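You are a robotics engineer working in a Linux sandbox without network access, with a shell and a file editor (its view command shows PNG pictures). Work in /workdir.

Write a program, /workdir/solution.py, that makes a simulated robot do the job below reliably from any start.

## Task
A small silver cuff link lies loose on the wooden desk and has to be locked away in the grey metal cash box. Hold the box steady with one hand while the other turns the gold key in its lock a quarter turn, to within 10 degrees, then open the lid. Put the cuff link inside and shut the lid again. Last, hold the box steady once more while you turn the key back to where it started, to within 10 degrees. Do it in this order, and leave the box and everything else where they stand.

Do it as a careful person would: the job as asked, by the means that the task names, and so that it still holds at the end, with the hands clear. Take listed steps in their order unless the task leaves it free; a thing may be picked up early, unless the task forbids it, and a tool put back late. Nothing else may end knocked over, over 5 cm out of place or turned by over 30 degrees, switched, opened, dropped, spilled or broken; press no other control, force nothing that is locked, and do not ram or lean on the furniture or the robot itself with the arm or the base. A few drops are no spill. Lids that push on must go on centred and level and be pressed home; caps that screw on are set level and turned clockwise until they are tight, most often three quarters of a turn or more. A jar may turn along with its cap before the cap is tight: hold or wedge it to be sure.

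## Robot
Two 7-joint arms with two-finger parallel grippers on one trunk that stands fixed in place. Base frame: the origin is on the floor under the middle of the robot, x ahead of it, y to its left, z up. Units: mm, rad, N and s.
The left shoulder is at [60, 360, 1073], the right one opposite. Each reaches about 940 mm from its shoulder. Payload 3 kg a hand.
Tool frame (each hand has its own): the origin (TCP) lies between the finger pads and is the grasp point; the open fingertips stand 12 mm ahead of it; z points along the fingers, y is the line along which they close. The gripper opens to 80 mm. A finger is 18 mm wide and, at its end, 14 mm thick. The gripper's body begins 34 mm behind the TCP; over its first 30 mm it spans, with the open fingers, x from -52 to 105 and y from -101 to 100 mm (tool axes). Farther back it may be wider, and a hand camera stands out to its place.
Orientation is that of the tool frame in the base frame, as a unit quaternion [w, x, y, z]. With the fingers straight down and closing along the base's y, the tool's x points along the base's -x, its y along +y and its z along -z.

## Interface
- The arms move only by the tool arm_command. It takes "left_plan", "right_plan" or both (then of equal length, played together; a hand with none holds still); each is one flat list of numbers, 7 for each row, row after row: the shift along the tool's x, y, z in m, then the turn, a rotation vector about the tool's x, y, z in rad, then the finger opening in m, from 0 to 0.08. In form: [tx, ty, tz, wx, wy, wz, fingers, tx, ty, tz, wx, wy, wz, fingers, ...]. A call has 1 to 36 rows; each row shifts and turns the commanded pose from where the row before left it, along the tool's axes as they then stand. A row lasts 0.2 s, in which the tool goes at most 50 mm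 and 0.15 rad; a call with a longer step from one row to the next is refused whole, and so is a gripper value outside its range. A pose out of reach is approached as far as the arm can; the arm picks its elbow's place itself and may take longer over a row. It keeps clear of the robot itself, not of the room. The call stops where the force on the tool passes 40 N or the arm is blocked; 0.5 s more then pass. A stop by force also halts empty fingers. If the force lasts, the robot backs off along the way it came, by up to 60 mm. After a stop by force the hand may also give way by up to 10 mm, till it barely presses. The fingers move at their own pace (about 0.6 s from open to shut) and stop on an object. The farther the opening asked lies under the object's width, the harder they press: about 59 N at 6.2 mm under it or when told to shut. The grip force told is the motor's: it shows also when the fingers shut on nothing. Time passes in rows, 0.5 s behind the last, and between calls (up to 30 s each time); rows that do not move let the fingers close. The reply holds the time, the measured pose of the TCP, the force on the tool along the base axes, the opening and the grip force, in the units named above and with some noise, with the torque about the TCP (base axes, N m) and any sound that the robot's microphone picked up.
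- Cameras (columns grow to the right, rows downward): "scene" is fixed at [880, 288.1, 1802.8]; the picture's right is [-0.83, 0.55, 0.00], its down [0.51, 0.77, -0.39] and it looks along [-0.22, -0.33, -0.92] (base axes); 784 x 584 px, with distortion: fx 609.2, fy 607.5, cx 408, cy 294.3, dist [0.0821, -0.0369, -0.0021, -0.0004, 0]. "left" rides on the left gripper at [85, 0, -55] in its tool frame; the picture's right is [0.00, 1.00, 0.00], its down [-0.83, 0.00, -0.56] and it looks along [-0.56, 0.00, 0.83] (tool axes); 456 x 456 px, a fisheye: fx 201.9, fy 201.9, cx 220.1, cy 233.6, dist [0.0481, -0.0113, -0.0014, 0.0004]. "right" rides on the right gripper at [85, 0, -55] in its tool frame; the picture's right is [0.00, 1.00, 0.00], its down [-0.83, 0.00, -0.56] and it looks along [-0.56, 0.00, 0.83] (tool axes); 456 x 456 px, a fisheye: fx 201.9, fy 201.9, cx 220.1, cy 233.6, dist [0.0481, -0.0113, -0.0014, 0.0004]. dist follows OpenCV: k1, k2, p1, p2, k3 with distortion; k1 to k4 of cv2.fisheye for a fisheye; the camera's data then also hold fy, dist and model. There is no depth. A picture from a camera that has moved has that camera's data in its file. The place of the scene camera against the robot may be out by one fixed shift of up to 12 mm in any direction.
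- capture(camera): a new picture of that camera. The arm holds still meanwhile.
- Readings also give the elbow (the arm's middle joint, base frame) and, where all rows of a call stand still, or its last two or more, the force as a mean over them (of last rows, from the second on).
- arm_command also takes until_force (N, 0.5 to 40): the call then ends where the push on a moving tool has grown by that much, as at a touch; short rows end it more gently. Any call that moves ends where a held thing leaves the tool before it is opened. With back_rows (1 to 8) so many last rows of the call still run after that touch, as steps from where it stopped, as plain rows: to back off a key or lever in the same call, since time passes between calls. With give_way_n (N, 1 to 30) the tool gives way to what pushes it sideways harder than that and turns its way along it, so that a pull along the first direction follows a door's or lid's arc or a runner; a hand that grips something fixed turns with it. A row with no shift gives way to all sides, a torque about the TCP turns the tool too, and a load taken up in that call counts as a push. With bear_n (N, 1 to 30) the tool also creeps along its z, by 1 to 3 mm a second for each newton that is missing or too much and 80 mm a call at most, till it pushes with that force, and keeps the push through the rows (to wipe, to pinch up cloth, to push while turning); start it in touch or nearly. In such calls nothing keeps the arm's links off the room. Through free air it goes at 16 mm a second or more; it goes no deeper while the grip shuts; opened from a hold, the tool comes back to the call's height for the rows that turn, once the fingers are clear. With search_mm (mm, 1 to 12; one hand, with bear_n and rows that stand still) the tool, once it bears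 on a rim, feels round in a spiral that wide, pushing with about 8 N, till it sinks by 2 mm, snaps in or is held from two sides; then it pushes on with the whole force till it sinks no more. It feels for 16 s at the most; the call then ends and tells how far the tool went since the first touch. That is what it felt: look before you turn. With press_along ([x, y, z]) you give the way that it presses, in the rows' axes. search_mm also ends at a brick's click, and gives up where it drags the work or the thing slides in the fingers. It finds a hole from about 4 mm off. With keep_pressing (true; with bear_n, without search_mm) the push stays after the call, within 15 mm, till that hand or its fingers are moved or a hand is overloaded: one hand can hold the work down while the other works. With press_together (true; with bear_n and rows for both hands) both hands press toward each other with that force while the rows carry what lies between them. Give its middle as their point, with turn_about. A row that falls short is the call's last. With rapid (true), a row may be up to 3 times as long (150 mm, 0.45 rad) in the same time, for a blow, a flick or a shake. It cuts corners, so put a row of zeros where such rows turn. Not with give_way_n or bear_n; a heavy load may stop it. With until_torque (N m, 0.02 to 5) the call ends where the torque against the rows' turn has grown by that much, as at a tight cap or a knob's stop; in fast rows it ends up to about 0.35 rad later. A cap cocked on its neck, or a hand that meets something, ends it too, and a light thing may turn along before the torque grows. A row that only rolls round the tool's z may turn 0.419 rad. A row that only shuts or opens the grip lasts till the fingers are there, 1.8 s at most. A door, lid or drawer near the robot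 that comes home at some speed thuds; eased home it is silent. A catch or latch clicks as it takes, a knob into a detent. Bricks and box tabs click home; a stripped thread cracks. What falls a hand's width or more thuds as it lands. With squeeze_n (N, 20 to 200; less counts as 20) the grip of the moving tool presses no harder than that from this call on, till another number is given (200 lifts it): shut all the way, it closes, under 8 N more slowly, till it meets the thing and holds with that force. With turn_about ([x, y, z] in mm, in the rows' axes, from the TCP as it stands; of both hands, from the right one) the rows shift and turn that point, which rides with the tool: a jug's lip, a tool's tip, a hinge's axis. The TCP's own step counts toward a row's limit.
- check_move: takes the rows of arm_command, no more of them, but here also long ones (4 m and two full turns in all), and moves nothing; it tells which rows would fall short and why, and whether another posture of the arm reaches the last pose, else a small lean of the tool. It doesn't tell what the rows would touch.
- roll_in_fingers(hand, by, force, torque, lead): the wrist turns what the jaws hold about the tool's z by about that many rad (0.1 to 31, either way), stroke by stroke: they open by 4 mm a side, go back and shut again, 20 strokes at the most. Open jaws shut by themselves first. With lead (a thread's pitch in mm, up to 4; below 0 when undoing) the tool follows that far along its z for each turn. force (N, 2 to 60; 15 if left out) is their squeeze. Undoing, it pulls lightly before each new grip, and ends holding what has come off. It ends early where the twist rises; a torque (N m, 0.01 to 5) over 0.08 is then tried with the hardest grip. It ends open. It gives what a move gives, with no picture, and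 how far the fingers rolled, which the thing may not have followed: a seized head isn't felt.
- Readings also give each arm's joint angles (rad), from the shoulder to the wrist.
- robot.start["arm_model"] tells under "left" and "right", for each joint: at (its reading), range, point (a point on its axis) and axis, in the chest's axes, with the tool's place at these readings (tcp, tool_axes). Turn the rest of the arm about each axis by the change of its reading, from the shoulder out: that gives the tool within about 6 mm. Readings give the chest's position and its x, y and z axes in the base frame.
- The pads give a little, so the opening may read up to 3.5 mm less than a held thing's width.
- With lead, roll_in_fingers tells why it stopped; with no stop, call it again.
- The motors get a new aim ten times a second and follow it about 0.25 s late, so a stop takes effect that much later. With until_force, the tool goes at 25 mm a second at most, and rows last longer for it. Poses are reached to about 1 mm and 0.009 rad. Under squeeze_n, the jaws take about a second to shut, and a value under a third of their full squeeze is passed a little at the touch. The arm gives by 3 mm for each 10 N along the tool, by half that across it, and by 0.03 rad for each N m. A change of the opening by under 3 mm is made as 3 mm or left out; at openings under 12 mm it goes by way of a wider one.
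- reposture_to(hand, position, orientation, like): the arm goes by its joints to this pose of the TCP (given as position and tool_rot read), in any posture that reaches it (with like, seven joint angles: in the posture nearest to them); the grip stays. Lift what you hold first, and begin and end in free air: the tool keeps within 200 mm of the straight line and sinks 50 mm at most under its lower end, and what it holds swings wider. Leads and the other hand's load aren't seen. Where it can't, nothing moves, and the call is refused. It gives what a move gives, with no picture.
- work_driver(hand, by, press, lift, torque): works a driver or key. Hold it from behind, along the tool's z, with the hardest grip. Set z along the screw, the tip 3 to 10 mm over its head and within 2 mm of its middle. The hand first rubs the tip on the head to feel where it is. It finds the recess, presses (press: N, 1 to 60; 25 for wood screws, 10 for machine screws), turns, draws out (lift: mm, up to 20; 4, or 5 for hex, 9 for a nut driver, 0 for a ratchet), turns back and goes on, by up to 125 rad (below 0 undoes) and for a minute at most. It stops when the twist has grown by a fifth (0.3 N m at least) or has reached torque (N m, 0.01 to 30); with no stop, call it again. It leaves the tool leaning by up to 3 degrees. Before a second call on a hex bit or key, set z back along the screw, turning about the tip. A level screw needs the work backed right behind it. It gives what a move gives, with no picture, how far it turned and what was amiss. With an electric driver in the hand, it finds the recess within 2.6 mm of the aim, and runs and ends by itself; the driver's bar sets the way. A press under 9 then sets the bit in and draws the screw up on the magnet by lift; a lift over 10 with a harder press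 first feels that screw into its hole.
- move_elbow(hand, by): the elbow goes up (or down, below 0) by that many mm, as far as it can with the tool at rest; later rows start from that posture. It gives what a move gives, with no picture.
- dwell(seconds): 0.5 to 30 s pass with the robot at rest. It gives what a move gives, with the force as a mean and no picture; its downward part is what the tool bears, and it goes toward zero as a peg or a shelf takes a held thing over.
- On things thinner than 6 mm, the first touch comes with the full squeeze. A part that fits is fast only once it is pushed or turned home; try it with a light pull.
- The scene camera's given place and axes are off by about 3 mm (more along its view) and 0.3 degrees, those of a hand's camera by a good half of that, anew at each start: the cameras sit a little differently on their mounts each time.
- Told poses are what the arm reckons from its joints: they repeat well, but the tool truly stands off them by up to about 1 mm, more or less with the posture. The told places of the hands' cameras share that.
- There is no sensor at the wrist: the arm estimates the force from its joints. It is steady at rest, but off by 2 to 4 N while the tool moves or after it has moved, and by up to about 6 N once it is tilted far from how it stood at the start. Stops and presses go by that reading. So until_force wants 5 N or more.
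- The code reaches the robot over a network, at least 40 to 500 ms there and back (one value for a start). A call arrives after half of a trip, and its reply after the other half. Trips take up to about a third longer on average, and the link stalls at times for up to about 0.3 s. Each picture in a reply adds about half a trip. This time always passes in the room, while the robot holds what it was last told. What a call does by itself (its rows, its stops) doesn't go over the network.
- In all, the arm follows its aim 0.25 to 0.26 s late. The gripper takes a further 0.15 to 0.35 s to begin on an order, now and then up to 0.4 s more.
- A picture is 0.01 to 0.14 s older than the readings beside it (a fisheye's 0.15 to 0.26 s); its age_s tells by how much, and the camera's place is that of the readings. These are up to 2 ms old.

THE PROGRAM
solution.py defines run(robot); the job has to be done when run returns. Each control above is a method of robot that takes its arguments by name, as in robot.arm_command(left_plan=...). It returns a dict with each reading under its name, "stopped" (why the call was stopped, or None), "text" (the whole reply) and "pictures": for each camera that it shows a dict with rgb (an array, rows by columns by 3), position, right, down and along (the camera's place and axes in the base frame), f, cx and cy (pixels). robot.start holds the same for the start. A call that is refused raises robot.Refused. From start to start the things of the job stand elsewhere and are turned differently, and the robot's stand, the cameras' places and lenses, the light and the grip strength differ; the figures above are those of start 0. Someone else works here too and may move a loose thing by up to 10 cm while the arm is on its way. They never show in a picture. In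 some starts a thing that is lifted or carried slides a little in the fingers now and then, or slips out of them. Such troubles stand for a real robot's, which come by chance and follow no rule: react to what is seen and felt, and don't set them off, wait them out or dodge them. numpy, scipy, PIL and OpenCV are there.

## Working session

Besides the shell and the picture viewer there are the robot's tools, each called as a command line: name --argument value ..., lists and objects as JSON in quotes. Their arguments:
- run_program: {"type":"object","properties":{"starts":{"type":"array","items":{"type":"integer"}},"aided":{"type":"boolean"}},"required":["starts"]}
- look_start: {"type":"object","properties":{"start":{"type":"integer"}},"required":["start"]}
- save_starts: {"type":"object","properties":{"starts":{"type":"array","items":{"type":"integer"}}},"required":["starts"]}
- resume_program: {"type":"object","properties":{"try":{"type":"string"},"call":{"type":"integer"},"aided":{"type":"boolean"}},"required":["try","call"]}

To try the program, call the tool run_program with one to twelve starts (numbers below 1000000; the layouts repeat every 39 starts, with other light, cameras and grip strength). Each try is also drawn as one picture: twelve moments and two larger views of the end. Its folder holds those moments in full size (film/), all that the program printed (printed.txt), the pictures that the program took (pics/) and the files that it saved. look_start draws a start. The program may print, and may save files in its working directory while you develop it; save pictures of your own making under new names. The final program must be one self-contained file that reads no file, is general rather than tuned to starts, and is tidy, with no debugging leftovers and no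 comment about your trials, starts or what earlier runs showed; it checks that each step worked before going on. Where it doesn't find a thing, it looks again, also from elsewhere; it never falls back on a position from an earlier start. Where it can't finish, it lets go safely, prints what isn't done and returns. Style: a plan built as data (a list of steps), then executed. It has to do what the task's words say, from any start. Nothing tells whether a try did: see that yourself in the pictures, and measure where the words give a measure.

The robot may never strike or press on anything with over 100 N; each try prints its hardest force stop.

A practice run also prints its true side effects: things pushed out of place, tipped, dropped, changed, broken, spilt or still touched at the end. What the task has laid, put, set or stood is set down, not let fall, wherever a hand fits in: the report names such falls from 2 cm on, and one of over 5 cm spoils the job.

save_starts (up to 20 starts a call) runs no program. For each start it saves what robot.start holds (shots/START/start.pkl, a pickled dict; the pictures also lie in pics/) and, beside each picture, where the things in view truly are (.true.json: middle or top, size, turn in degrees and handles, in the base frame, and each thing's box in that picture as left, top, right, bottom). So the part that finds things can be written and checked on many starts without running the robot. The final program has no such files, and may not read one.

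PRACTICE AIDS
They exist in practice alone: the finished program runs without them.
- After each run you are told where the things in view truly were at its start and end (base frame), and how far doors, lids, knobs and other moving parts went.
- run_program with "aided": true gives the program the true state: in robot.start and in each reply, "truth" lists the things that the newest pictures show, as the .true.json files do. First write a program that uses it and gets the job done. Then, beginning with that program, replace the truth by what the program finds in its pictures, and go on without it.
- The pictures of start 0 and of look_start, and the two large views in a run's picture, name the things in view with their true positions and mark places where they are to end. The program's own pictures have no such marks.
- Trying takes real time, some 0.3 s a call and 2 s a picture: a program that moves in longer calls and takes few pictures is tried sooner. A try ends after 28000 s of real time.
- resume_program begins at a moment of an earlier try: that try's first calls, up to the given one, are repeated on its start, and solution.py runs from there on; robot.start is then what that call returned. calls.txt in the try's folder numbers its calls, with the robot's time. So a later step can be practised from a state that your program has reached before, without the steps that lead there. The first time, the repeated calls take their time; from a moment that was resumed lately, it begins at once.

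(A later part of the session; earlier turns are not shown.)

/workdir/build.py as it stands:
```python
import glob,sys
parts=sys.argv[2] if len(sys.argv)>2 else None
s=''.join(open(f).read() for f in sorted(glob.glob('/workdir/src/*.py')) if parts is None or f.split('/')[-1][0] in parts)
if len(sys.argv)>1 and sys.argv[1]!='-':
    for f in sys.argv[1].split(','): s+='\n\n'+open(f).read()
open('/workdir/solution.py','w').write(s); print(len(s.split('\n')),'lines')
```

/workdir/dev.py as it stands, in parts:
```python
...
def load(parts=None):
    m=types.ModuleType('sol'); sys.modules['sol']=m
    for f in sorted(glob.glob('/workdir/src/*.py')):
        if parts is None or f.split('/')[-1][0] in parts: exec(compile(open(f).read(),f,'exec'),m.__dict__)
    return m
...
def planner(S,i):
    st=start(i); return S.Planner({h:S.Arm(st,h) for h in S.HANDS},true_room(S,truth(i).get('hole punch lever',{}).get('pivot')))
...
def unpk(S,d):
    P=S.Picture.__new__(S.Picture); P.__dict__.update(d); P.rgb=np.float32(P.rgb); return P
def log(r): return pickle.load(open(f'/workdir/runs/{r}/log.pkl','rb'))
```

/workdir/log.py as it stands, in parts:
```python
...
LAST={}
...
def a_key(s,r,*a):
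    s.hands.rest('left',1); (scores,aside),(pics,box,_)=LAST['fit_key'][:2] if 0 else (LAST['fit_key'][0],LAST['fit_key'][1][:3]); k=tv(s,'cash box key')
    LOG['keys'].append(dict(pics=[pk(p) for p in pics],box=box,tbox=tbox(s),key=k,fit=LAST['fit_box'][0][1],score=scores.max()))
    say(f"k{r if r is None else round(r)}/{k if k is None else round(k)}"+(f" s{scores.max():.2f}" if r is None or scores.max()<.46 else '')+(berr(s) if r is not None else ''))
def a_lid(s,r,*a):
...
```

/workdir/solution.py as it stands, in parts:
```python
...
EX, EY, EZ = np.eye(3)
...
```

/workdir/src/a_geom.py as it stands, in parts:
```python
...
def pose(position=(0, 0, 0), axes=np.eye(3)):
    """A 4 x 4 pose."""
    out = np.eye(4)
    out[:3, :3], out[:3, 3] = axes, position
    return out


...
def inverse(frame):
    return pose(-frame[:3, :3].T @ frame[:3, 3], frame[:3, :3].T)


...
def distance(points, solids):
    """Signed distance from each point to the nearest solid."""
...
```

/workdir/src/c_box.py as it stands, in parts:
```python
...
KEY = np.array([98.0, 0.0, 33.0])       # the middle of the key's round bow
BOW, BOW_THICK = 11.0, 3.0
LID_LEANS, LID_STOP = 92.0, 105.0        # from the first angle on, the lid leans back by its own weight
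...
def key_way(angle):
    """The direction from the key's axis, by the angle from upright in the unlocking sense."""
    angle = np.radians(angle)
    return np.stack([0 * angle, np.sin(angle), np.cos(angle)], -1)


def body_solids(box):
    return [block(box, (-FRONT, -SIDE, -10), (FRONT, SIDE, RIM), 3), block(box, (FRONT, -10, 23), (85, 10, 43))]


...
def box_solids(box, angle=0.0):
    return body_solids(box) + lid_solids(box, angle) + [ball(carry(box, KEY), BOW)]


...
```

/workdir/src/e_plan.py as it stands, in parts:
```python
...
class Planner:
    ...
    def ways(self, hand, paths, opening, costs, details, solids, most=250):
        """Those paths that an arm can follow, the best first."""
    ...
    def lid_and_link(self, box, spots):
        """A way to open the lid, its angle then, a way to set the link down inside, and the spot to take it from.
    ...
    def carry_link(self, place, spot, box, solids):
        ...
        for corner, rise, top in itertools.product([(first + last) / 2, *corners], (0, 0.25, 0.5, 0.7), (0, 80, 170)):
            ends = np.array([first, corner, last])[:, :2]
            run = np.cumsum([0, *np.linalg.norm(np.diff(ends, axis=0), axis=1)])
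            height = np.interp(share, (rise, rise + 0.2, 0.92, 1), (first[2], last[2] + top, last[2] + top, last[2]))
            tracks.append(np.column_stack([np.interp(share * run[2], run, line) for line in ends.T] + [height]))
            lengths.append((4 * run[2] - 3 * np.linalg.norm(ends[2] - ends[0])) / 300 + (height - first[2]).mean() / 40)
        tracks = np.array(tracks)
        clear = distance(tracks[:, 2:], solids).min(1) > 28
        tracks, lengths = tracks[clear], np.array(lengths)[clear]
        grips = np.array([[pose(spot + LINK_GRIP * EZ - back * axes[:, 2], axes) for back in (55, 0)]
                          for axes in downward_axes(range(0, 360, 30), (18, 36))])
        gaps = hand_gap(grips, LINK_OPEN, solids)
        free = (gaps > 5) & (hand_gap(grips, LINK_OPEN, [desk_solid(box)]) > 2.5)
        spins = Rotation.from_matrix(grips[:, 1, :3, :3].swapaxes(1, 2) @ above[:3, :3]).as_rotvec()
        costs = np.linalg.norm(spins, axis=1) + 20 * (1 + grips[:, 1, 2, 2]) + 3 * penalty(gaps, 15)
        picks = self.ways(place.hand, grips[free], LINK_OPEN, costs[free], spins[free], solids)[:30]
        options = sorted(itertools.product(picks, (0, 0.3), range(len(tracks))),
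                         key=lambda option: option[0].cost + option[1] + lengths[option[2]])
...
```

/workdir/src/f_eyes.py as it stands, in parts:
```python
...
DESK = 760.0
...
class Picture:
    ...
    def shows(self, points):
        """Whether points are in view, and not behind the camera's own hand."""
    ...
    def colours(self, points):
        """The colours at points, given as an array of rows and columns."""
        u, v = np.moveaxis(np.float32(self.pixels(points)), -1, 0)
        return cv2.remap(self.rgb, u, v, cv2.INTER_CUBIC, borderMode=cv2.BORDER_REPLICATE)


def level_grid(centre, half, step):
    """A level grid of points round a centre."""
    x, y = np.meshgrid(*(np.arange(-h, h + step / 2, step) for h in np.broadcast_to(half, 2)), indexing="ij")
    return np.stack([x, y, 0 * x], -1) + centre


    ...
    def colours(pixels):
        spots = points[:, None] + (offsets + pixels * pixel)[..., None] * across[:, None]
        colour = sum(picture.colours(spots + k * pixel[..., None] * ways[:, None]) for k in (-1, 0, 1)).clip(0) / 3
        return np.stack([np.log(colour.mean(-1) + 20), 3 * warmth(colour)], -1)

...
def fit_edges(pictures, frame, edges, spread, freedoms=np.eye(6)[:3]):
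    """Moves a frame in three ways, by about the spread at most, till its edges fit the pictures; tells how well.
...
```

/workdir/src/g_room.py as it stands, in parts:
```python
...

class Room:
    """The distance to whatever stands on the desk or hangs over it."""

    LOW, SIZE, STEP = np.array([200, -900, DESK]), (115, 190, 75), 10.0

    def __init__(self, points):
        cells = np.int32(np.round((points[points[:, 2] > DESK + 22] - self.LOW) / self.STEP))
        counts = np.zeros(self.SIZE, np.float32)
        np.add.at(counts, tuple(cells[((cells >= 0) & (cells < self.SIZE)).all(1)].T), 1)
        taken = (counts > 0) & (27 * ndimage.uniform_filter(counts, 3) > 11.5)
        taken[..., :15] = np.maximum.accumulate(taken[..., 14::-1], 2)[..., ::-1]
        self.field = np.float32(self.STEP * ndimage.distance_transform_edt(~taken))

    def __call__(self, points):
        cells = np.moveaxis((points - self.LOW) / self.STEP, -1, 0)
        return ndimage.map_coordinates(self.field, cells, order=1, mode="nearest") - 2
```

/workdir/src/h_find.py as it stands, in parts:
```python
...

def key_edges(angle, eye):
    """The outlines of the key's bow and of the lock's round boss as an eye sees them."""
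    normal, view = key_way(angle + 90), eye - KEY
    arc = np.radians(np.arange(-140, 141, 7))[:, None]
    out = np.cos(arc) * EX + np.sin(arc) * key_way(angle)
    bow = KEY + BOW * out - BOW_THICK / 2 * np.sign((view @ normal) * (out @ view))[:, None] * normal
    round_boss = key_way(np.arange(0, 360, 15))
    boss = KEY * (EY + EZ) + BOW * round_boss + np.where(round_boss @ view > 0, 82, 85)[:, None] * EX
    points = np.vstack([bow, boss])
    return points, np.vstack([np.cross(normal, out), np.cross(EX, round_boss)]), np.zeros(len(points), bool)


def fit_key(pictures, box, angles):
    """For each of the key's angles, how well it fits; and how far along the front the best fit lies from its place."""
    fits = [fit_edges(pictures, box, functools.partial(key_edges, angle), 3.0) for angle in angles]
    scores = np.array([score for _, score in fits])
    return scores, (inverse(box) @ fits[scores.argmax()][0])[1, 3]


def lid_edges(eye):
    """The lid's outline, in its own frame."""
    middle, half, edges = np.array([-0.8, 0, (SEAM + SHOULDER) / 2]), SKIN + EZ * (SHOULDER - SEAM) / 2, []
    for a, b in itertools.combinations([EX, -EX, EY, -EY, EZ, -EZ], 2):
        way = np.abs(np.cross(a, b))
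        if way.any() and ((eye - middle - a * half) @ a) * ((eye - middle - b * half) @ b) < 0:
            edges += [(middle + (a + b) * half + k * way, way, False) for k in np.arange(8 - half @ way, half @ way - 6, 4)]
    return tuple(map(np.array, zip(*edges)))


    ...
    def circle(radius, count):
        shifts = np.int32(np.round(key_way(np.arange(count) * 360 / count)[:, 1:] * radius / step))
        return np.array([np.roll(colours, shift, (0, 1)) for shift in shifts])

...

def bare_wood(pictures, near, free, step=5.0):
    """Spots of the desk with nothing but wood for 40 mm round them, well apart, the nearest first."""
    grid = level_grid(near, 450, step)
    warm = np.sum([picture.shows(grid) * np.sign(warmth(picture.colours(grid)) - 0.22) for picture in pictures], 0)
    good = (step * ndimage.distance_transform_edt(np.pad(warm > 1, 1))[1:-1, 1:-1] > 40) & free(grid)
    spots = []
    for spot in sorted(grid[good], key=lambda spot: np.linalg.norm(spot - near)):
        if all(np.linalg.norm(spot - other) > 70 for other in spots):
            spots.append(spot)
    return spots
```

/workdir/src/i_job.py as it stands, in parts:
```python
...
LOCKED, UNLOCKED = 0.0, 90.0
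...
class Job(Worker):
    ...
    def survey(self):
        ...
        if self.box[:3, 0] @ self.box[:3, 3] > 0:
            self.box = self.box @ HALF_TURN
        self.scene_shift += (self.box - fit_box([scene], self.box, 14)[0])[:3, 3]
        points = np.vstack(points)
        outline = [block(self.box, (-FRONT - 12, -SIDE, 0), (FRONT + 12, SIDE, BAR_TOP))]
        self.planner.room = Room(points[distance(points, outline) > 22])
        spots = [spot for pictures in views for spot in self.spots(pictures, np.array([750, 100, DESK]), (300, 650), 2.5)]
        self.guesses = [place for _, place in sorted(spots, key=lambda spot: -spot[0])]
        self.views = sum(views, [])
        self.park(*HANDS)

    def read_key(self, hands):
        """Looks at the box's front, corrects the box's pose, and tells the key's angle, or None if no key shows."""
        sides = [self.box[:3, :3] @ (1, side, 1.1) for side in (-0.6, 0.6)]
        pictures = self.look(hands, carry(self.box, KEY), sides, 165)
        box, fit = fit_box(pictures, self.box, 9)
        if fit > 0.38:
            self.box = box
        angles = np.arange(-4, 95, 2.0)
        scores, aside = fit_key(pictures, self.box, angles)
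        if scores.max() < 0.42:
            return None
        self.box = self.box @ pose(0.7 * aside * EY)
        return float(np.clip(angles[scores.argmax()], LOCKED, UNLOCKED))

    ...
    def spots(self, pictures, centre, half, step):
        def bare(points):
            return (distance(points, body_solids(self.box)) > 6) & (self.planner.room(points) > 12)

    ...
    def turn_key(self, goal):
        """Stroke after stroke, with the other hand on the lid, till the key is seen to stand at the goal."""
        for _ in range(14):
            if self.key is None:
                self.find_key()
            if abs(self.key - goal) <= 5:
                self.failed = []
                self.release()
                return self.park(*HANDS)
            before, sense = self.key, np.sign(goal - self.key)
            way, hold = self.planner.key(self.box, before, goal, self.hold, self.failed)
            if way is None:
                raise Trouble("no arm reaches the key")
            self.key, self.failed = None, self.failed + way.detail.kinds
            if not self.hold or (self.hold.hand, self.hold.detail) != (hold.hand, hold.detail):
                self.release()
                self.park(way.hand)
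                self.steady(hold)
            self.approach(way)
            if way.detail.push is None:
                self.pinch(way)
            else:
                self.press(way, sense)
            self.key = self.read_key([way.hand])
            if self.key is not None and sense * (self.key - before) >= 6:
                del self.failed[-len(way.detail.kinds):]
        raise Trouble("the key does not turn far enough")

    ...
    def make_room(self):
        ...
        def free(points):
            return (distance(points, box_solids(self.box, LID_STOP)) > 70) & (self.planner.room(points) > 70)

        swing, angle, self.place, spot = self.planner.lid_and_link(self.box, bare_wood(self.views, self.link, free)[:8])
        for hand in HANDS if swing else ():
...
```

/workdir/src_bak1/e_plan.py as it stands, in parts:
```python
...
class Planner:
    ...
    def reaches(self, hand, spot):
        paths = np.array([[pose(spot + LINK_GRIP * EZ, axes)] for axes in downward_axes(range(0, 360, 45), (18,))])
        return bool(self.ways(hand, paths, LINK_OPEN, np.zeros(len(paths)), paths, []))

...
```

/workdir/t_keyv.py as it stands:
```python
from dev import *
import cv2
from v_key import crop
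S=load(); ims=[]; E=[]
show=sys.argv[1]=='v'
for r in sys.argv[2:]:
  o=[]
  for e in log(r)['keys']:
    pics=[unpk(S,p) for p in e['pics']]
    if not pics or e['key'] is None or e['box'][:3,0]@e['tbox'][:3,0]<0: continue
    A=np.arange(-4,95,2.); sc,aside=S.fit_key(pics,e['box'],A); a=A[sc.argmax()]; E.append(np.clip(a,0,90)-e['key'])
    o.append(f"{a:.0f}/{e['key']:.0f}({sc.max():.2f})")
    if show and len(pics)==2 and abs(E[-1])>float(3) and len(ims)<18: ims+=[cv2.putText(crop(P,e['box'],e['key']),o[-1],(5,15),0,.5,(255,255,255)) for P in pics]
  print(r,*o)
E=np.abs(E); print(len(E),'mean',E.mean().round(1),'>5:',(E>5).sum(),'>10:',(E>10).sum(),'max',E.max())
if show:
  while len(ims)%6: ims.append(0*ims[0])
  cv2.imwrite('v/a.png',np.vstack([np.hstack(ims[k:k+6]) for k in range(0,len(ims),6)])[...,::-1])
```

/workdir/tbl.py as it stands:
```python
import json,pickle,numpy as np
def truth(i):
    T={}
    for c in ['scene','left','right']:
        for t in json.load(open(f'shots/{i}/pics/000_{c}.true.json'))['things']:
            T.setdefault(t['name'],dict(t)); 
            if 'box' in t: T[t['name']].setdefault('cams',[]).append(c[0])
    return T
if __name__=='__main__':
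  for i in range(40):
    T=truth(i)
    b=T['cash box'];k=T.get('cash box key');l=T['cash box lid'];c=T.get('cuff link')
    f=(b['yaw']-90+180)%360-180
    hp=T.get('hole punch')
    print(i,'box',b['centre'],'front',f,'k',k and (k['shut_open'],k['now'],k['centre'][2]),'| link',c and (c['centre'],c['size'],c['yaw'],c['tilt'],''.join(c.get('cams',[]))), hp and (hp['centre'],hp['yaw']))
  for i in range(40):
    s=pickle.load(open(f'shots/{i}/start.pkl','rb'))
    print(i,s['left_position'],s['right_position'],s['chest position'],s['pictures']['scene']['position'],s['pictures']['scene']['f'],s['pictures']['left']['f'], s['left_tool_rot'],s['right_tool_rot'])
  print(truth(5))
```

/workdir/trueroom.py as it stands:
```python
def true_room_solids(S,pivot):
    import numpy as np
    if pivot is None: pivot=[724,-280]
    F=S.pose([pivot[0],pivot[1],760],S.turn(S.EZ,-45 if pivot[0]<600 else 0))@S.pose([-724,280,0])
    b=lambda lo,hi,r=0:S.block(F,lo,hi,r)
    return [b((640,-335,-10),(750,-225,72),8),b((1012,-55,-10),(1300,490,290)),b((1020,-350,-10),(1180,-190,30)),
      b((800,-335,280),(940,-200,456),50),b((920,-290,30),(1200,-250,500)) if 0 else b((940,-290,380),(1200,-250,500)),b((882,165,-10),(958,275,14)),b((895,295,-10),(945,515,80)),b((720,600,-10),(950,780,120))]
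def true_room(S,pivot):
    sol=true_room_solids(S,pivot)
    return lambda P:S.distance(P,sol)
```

View /workdir/v/a.png

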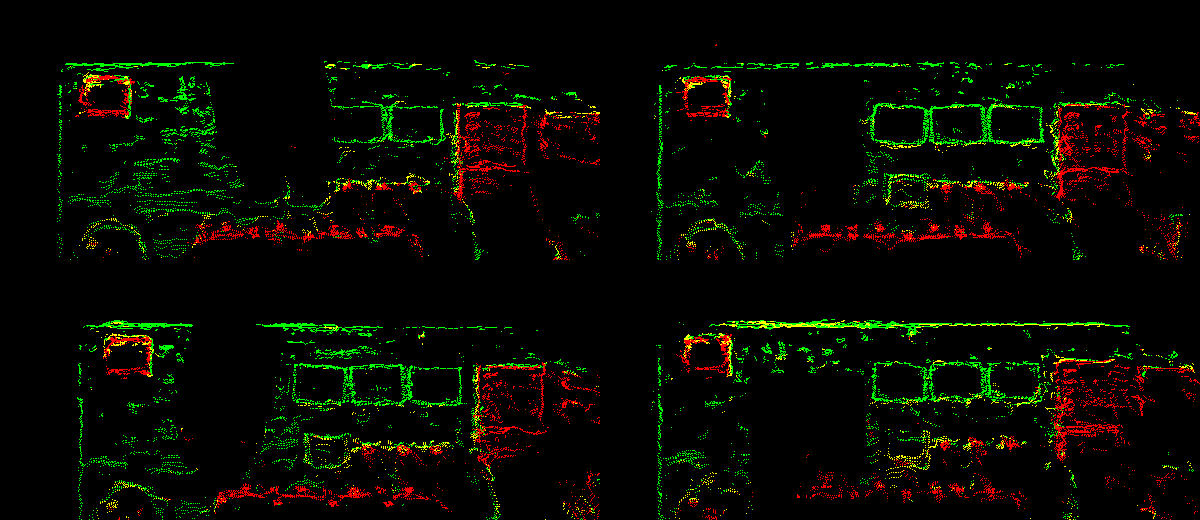

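```bash
cd /workdir; python3 - <<'E'
def sub(f,a,b):
    s=open(f).read(); assert s.count(a)==1,(f,a,s.count(a)); open(f,'w').write(s.replace(a,b))
s=open('src/g_room.py').read()
s=s[:s.index('class Room')]+'''class Room:
    """Tells the distance to whatever stands on the desk or hangs over it, and how far the desk's top reaches."""

    LOW, SIZE, STEP = np.array([200, -900, DESK]), (115, 190, 75), 10.0

    def __init__(self, points):
        counts = self.count(points[points[:, 2] > DESK + 22])
        taken = (counts > 0) & (27 * ndimage.uniform_filter(counts, 3) > 11.5)
        taken[..., :15] = np.maximum.accumulate(taken[..., 14::-1], 2)[..., ::-1]
        self.field = np.float32(self.STEP * ndimage.distance_transform_edt(~taken))
        level = self.count(points)[..., 0]
        cells = np.argwhere((level > 0) & (25 * ndimage.uniform_filter(level - counts[..., :12].sum(2), 5) > 8))
        top = np.zeros(self.SIZE[:2], np.uint8)
        if len(cells):
            cv2.fillConvexPoly(top, cv2.convexHull(np.int32(cells[:, ::-1])), 1)
        self.top = self.STEP * (ndimage.distance_transform_edt(top) - ndimage.distance_transform_edt(1 - top))

    def count(self, points):
        cells = np.int32(np.round((points - self.LOW) / self.STEP))
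        counts = np.zeros(self.SIZE, np.float32)
        np.add.at(counts, tuple(cells[((cells >= 0) & (cells < self.SIZE)).all(1)].T), 1)
        return counts

    def read(self, field, points):
        cells = np.moveaxis((points - self.LOW) / self.STEP, -1, 0)
        return ndimage.map_coordinates(field, cells[:field.ndim], order=1, mode="nearest")

    def __call__(self, points):
        return self.read(self.field, points) - 2

    def margin(self, points):
        """How far points lie within the edge of the desk."""
        return self.read(self.top, points) - self.STEP
'''
open('src/g_room.py','w').write(s)
s=open('src/h_find.py').read()
s=s[:s.index('def bare_wood')]+'''def bare_spots(pictures, near, free, step=4.0):
    """Spots on the desk's level round which a picture shows no edge, well apart, the nearest first."""
    grid, bare, spots = level_grid(near, 450, step), False, []
    for picture in pictures:
        slope = ndimage.gaussian_gradient_magnitude(np.log(picture.colours(grid).mean(-1).clip(0) + 15), 1)
        bare = bare | (step * ndimage.distance_transform_edt(picture.shows(grid) & (slope < 0.05)) > 34)
    for spot in sorted(grid[bare & free(grid)], key=lambda spot: np.linalg.norm(spot - near)):
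        if all(np.linalg.norm(spot - other) > 70 for other in spots):
            spots.append(spot)
    return spots
'''
open('src/h_find.py','w').write(s)
sub('src/i_job.py','''            return (distance(points, box_solids(self.box, LID_STOP)) > 70) & (self.planner.room(points) > 70)

        swing, angle, self.place, spot = self.planner.lid_and_link(self.box, bare_wood(self.views, self.link, free)[:8])''','''            gap = np.minimum(distance(points, box_solids(self.box, LID_STOP)), self.planner.room(points))
            return (gap > 70) & (self.planner.room.margin(points) > 35)

        swing, angle, self.place, spot = self.planner.lid_and_link(self.box, bare_spots(self.views, self.link, free)[:8])''')
sub('src/i_job.py','self.views = sum(views, [])','self.views = middles')
sub('src/i_job.py','''            return (distance(points, body_solids(self.box)) > 6) & (self.planner.room(points) > 12)''','''            room = self.planner.room
            return (distance(points, body_solids(self.box)) > 6) & (room(points) > 12) & (room.margin(points) > -25)''')
sub('src/e_plan.py','''        tracks, lengths = tracks[clear], np.array(lengths)[clear]
''','''        lengths += 5 * (1 - self.room.margin(tracks) / 40).clip(0, 2).mean(1)
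        tracks, lengths = tracks[clear], lengths[clear]
''')
sub('trueroom.py','    return lambda P:S.distance(P,sol)','''    f=lambda P:S.distance(P,sol)
    f.margin=lambda P:P[...,0]-(pivot[0]-109 if pivot is not None and pivot[0]>600 else 500)
    return f''')
E
python3 - <<'E'
from dev import *
import cv2
S=load(); ims=[]
for r in ('027_start4','027_start1','027_start7','027_start2'):
    L=log(r); pics=[unpk(S,e['pics'][-1]) for e in L['links'][:2]]; room=S.Room(L['points']); B=L['links'][0]['box']
    c=np.array([700,200,760.]); sp=S.bare_spots(pics,c,lambda p:(S.distance(p,S.box_solids(B,105))>70)&(room(p)>70)&(room.margin(p)>35))
    g=S.level_grid(c+[100,0,0],(300,750),2.5); im=np.uint8(pics[0].colours(g).clip(0,255)).copy(); im[np.abs(room.margin(g))<3]=(255,0,0)
    for s in sp[:8]: cv2.circle(im,(int((s[1]-g[0,0,1])/2.5),int((s[0]-g[0,0,0])/2.5)),4,(0,255,0),-1)
    ims.append(im)
cv2.imwrite('v/a.png',np.vstack([np.hstack(ims[:2]),np.hstack(ims[2:])])[...,::-1])
E
```

```text
(no output)
```

View /workdir/v/a.png

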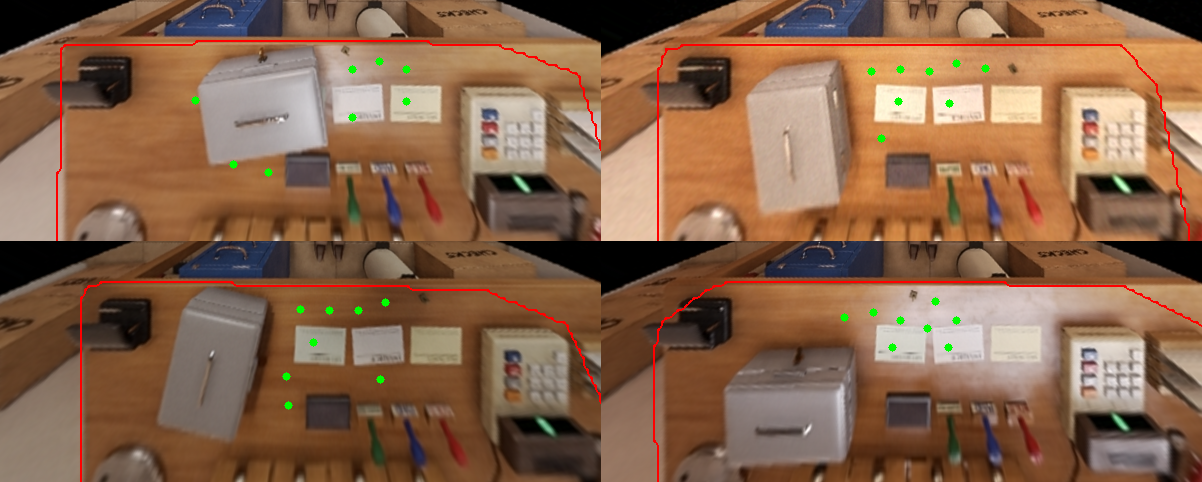

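```bash
cd /workdir; sed -i 's/room.margin(points) > -25/room.margin(points) > -60/' src/i_job.py; cat v_key.py; sed -i 's/abs(E\[-1\])>float(3) and len(ims)<18/abs(E[-1])>float(4.5) and len(ims)<18/' t_keyv.py; python3 t_keyv.py v 024_start0 024_start4 027_start{4,1,7,2}
```

```text
import pickle,sys,numpy as np,cv2
from dev import *
S=load()
def crop(P,box,ang=None,f=6):
    c=S.carry(box,S.KEY-[5,0,0]); A=S.pointing(c-P.position,box[:3,1]); dist=np.linalg.norm(c-P.position)
    u,v=np.meshgrid(np.arange(-150,150.),np.arange(-150,150.))
    im=P.colours(c+np.stack([u/f,v/f,0*u],-1)@A.T).clip(0,255); im=np.uint8(255*(im/np.percentile(im,99.5)).clip(0,1)**.8).copy()
    def mark(pts,col):
        q=(S.carry(box,pts)-P.position)@A; q=q[:,:2]/q[:,2:]*f*dist+150
        for a in q: cv2.circle(im,(int(round(a[0])),int(round(a[1]))),0,col,-1)
    t=np.linspace(0,6.28,40)[:,None]
    if ang is not None:
        mark(S.KEY+11*(np.cos(t)*S.EX+np.sin(t)*S.key_way(ang)),(0,255,0)); mark([85,0,33]+10*(np.cos(t)*S.EY+np.sin(t)*S.EZ),(0,255,255))
    return im
if __name__=='__main__':
  ims=[]
  for r in sorted(glob.glob('runs/023*')):
    d=pickle.load(open(r+'/shots.pkl','rb')); pic,_=calibrated(S,d)
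    for n,h,sh in d['looks']:
        if n=='front': P=pic(sh,h); ims.append(crop(P,S.fit_box([P],d['box'],5)[0],0))
  d=pickle.load(open('runs/022_start11/shots.pkl','rb')); print(type(d)); box,pics=d if not isinstance(d,dict) else (d['box'],d['pics'])
  for p in pics[:4]:
    p=p if isinstance(p,dict) and 'rgb' in p else [x for x in (p.values() if isinstance(p,dict) else p) if isinstance(x,dict)][0]
    ims.append(crop(told(S,p),box,58))
  while len(ims)<12: ims.append(0*ims[0])
  cv2.imwrite('v/a.png',np.vstack([np.hstack(ims[k:k+6]) for k in (0,6)])[...,::-1])
024_start0 2/0(0.51) 24/22(0.53) 24/30(0.52) 24/36(0.53) 40/43(0.46) 50/53(0.51) 64/63(0.45) 84/84(0.50) 88/90(0.48) 0/0(0.53)
024_start4 0/0(0.52) 30/30(0.58) 56/59(0.54) 74/75(0.49) 90/90(0.54)
027_start4 0/0(0.52) 18/25(0.50) 28/30(0.47) 52/52(0.53) 76/78(0.53) 92/90(0.55)
027_start1 10/0(0.51) 46/47(0.55) 68/68(0.51) 90/90(0.48) 80/90(0.47) 66/66(0.49) 10/0(0.53) -2/0(0.51)
027_start7 0/0(0.55) 30/28(0.54) 46/50(0.54) 72/73(0.54) 92/90(0.56)
027_start2 8/0(0.53) 30/30(0.45) 54/59(0.49) 84/85(0.47) 88/90(0.48)
39 mean 2.6 >5: 7 >10: 1 max 11.5
```

View /workdir/v/a.png

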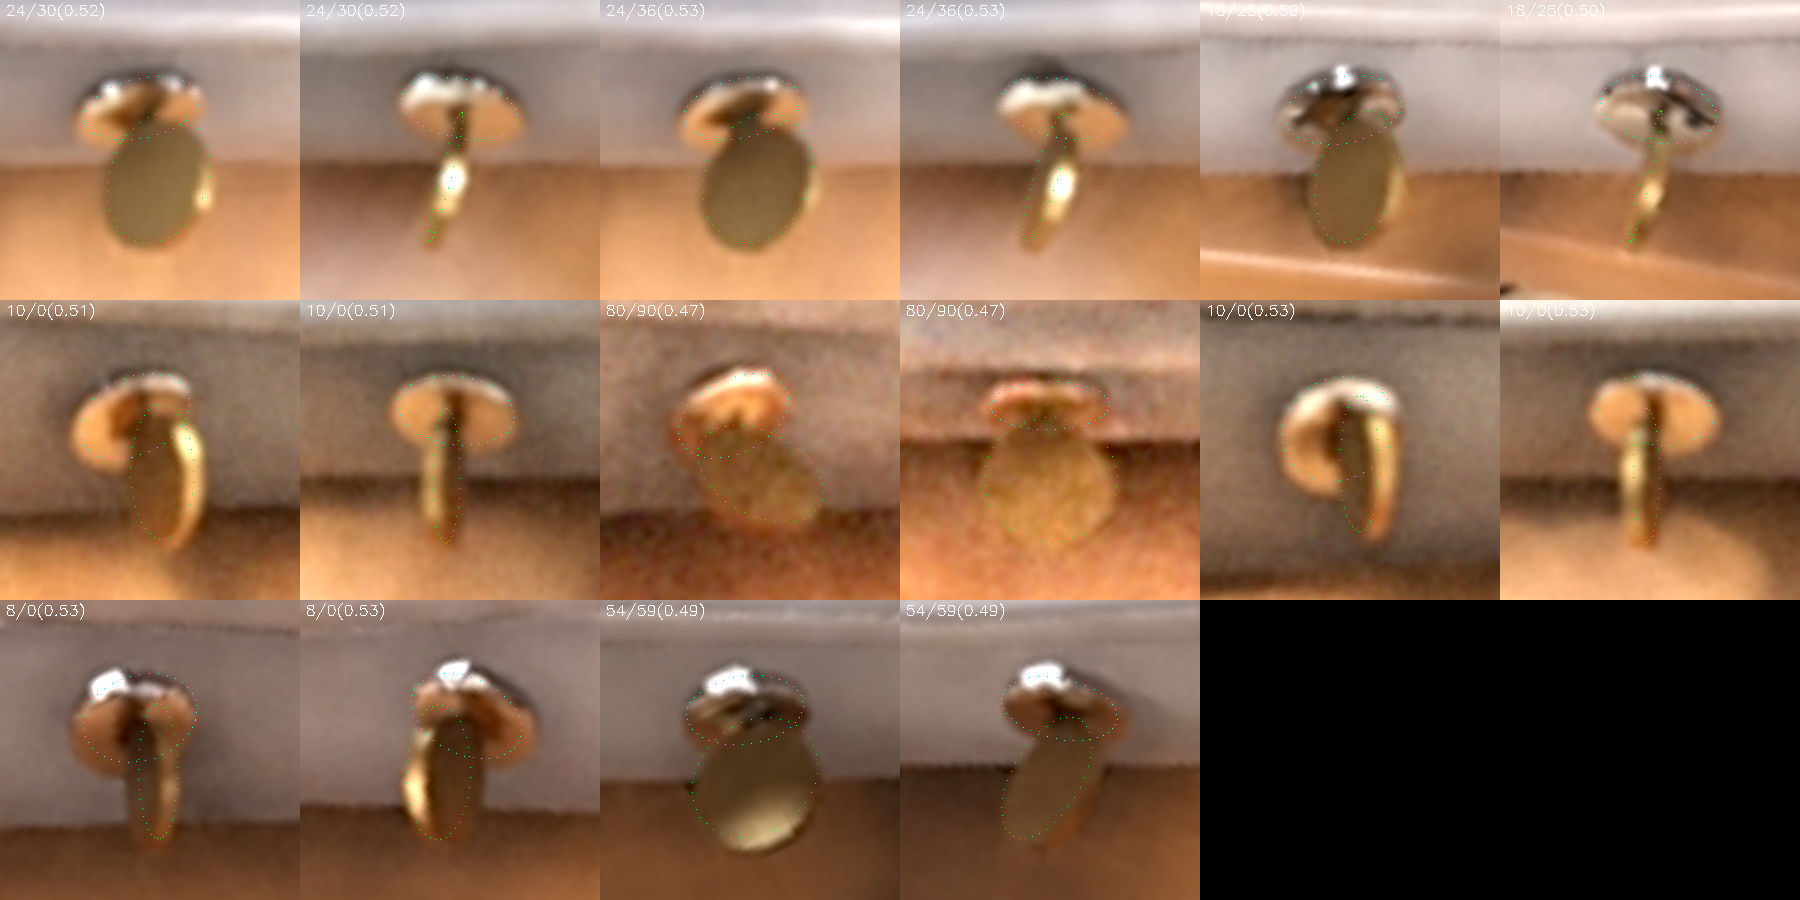

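```bash
cd /workdir; cat > t_kv2.py <<'E'
from dev import *
import functools,os
S=load(); EX,EY,EZ=np.eye(3); KEY=S.KEY
D=[]
for r in sorted(os.listdir('runs')):
  if r>='024' and os.path.exists(f'runs/{r}/log.pkl') and r[:3] not in('025','026'):
    for e in log(r)['keys']:
      if e['pics'] and e['key'] is not None and e['box'][:3,0]@e['tbox'][:3,0]>0: D.append(([unpk(S,p) for p in e['pics']],e['box'],e['key'],r))
def edges(P,angle,eye):
    normal,view=S.key_way(angle+90),eye-KEY; K=KEY+P['dx']*EX
    arc=np.radians(np.arange(-P['arc'],P['arc']+1,7))[:,None]; out=np.cos(arc)*EX+np.sin(arc)*S.key_way(angle)
    near=P['th']/2*np.sign(view@normal)*normal; facing=out@view>0
    pts=[K+P['r']*out+near,(K+P['r']*out-near)[facing]]; w=np.cross(normal,out); ways=[w,w[facing]]
    if not P['inner']: pts[0]=pts[0][~facing]; ways[0]=w[~facing]
    if P['boss']:
      rb=S.key_way(np.arange(0,360,P['boss'])); pts.append(KEY*(EY+EZ)+P['rb']*rb+np.where(rb@view>0,P['b0'],P['b1'])[:,None]*EX); ways.append(np.cross(EX,rb))
    pts=np.vstack(pts); return pts,np.vstack(ways),np.zeros(len(pts),bool)
def test(P,sub=1):
    E=[];Sc=[]
    for pics,box,k,r in D[::sub]:
        A=np.arange(max(-4,round(k/2)*2-20),min(95,k+21),2.)
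        if P['sep']: sc=np.mean([[S.fit_edges([p],box,functools.partial(edges,P,a),P['sp'])[1] for a in A] for p in pics],0)
        else: sc=np.array([S.fit_edges(pics,box,functools.partial(edges,P,a),P['sp'])[1] for a in A])
        w=np.exp((sc-sc.max())/P['T']); E.append(np.clip(w@A/w.sum(),0,90)-k); Sc.append(sc.max())
    E=np.abs(E); return f"mean {E.mean():.1f} >5:{(E>5).sum()} max {E.max():.0f} score {np.mean(Sc):.3f} min {min(Sc):.2f}"
P0=dict(dx=0,arc=140,th=3,r=11,inner=1,boss=15,rb=11,b0=82,b1=85,sep=0,sp=3.,T=.003)
if __name__=='__main__':
  for v in sys.argv[1:]: print(len(D),v,test({**P0,**eval(f'dict({v})')}),flush=True)
E
(python3 t_kv2.py "" "dx=1" "th=4" "r=11.5" "sep=1"  > v/l1.txt &); python3 t_kv2.py "T=.01" "boss=0" "arc=120" "dx=-1" "b1=86" "rb=12"; sleep 30; cat v/l1.txt
```

```text
39 T=.01 mean 1.6 >5:3 max 8 score 0.516 min 0.44
39 boss=0 mean 1.5 >5:3 max 9 score 0.534 min 0.42
39 arc=120 mean 1.4 >5:1 max 9 score 0.515 min 0.44
39 dx=-1 mean 1.3 >5:1 max 7 score 0.517 min 0.43
39 b1=86 mean 1.5 >5:2 max 8 score 0.511 min 0.43
39 rb=12 mean 1.4 >5:2 max 9 score 0.498 min 0.42
39  mean 1.5 >5:2 max 8 score 0.516 min 0.44
39 dx=1 mean 1.1 >5:1 max 9 score 0.513 min 0.44
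39 th=4 mean 2.0 >5:4 max 7 score 0.501 min 0.43
39 r=11.5 mean 1.9 >5:4 max 9 score 0.504 min 0.43
39 sep=1 mean 1.3 >5:1 max 8 score 0.527 min 0.44
```

```bash
cd /workdir; (python3 t_kv2.py "th=2.4" "r=10.6" "th=2.4,r=10.7,sep=1" "th=2.5,dx=.5,arc=125"  > v/l1.txt &); python3 t_kv2.py "rb=10.3" "b0=81,b1=84" "th=2.5,arc=125,sep=1,T=.006" "th=2.5,arc=125,boss=30,T=.006"; sleep 20; cat v/l1.txt
```

```text
39 rb=10.3 mean 1.4 >5:2 max 8 score 0.520 min 0.43
39 b0=81,b1=84 mean 1.3 >5:2 max 8 score 0.513 min 0.44
39 th=2.5,arc=125,sep=1,T=.006 mean 1.5 >5:4 max 9 score 0.526 min 0.44
39 th=2.5,arc=125,boss=30,T=.006 mean 1.2 >5:1 max 9 score 0.522 min 0.43
39 th=2.4 mean 1.3 >5:2 max 8 score 0.517 min 0.43
39 r=10.6 mean 1.3 >5:2 max 8 score 0.517 min 0.43
39 th=2.4,r=10.7,sep=1 mean 1.5 >5:3 max 8 score 0.528 min 0.44
39 th=2.5,dx=.5,arc=125 mean 1.2 >5:1 max 10 score 0.515 min 0.44
```

```bash
cd /workdir; python3 - <<'E'
def sub(f,a,b):
    s=open(f).read(); assert s.count(a)==1,(f,a,s.count(a)); open(f,'w').write(s.replace(a,b))
s=open('src/h_find.py').read()
a=s.index('def key_edges'); b=s.index('def lid_edges')
s=s[:a]+'''def key_edges(angle, eye):
    """The edges of the key's bow and of the lock's round boss as an eye sees them."""
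    normal, view = key_way(angle + 90), eye - KEY
    arc = np.radians(np.arange(-126, 127, 7))[:, None]
    out = np.cos(arc) * EX + np.sin(arc) * key_way(angle)
    near, facing = BOW_THICK / 2 * np.sign(view @ normal) * normal, out[out @ view > 0]
    round_boss = key_way(np.arange(0, 360, 24))
    boss = KEY * (EY + EZ) + BOW * round_boss + np.where(round_boss @ view > 0, 82, 85)[:, None] * EX
    points = np.vstack([KEY + BOW * out + near, KEY + BOW * facing - near, boss])
    ways = np.vstack([np.cross(normal, out), np.cross(normal, facing), np.cross(EX, round_boss)])
    return points, ways, np.zeros(len(points), bool)


def fit_key(pictures, box):
    """The key's angle, how well it fits, and how far along the front the key lies from its place."""
    angles = np.arange(-4, 95, 2.0)
    fits = [fit_edges(pictures, box, functools.partial(key_edges, angle), 3.0) for angle in angles]
    scores = np.array([score for _, score in fits])
    best = scores.argmax()
    weights = np.exp((scores - scores[best]) / 0.006) * (np.abs(angles - angles[best]) <= 8)
    return np.average(angles, weights=weights), scores[best], (inverse(box) @ fits[best][0])[1, 3]


'''+s[b:]
open('src/h_find.py','w').write(s)
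sub('src/c_box.py','BOW, BOW_THICK = 11.0, 3.0','BOW, BOW_THICK = 11.0, 2.7')
sub('src/i_job.py','''        angles = np.arange(-4, 95, 2.0)
        scores, aside = fit_key(pictures, self.box, angles)
        if scores.max() < 0.42:
            return None
        self.box = self.box @ pose(0.7 * aside * EY)
        return float(np.clip(angles[scores.argmax()], LOCKED, UNLOCKED))''','''        angle, fit, aside = fit_key(pictures, self.box)
        if fit < 0.36:
            return None
        self.box = self.box @ pose(0.7 * aside * EY)
        return float(np.clip(angle, LOCKED, UNLOCKED))''')
sub('src/i_job.py','abs(self.key - goal) <= 5','abs(self.key - goal) <= 4.5')
sub('log.py',"(scores,aside),(pics,box,_)=LAST['fit_key'][:2] if 0 else (LAST['fit_key'][0],LAST['fit_key'][1][:3])","(_,scores,_),(pics,box)=LAST['fit_key']")
sub('log.py',"scores.max()<.46","scores.max()<.43")
sub('t_keyv.py',"A=np.arange(-4,95,2.); sc,aside=S.fit_key(pics,e['box'],A); a=A[sc.argmax()];","a,sc,aside=S.fit_key(pics,e['box']);")
E
python3 t_keyv.py n 024_start0 024_start4 027_start{4,1,7,2} | tail -1; python3 build.py log.py
```

```text
39 mean 1.3 >5: 1 >10: 0 max 9.671546033808013
1609 lines
```

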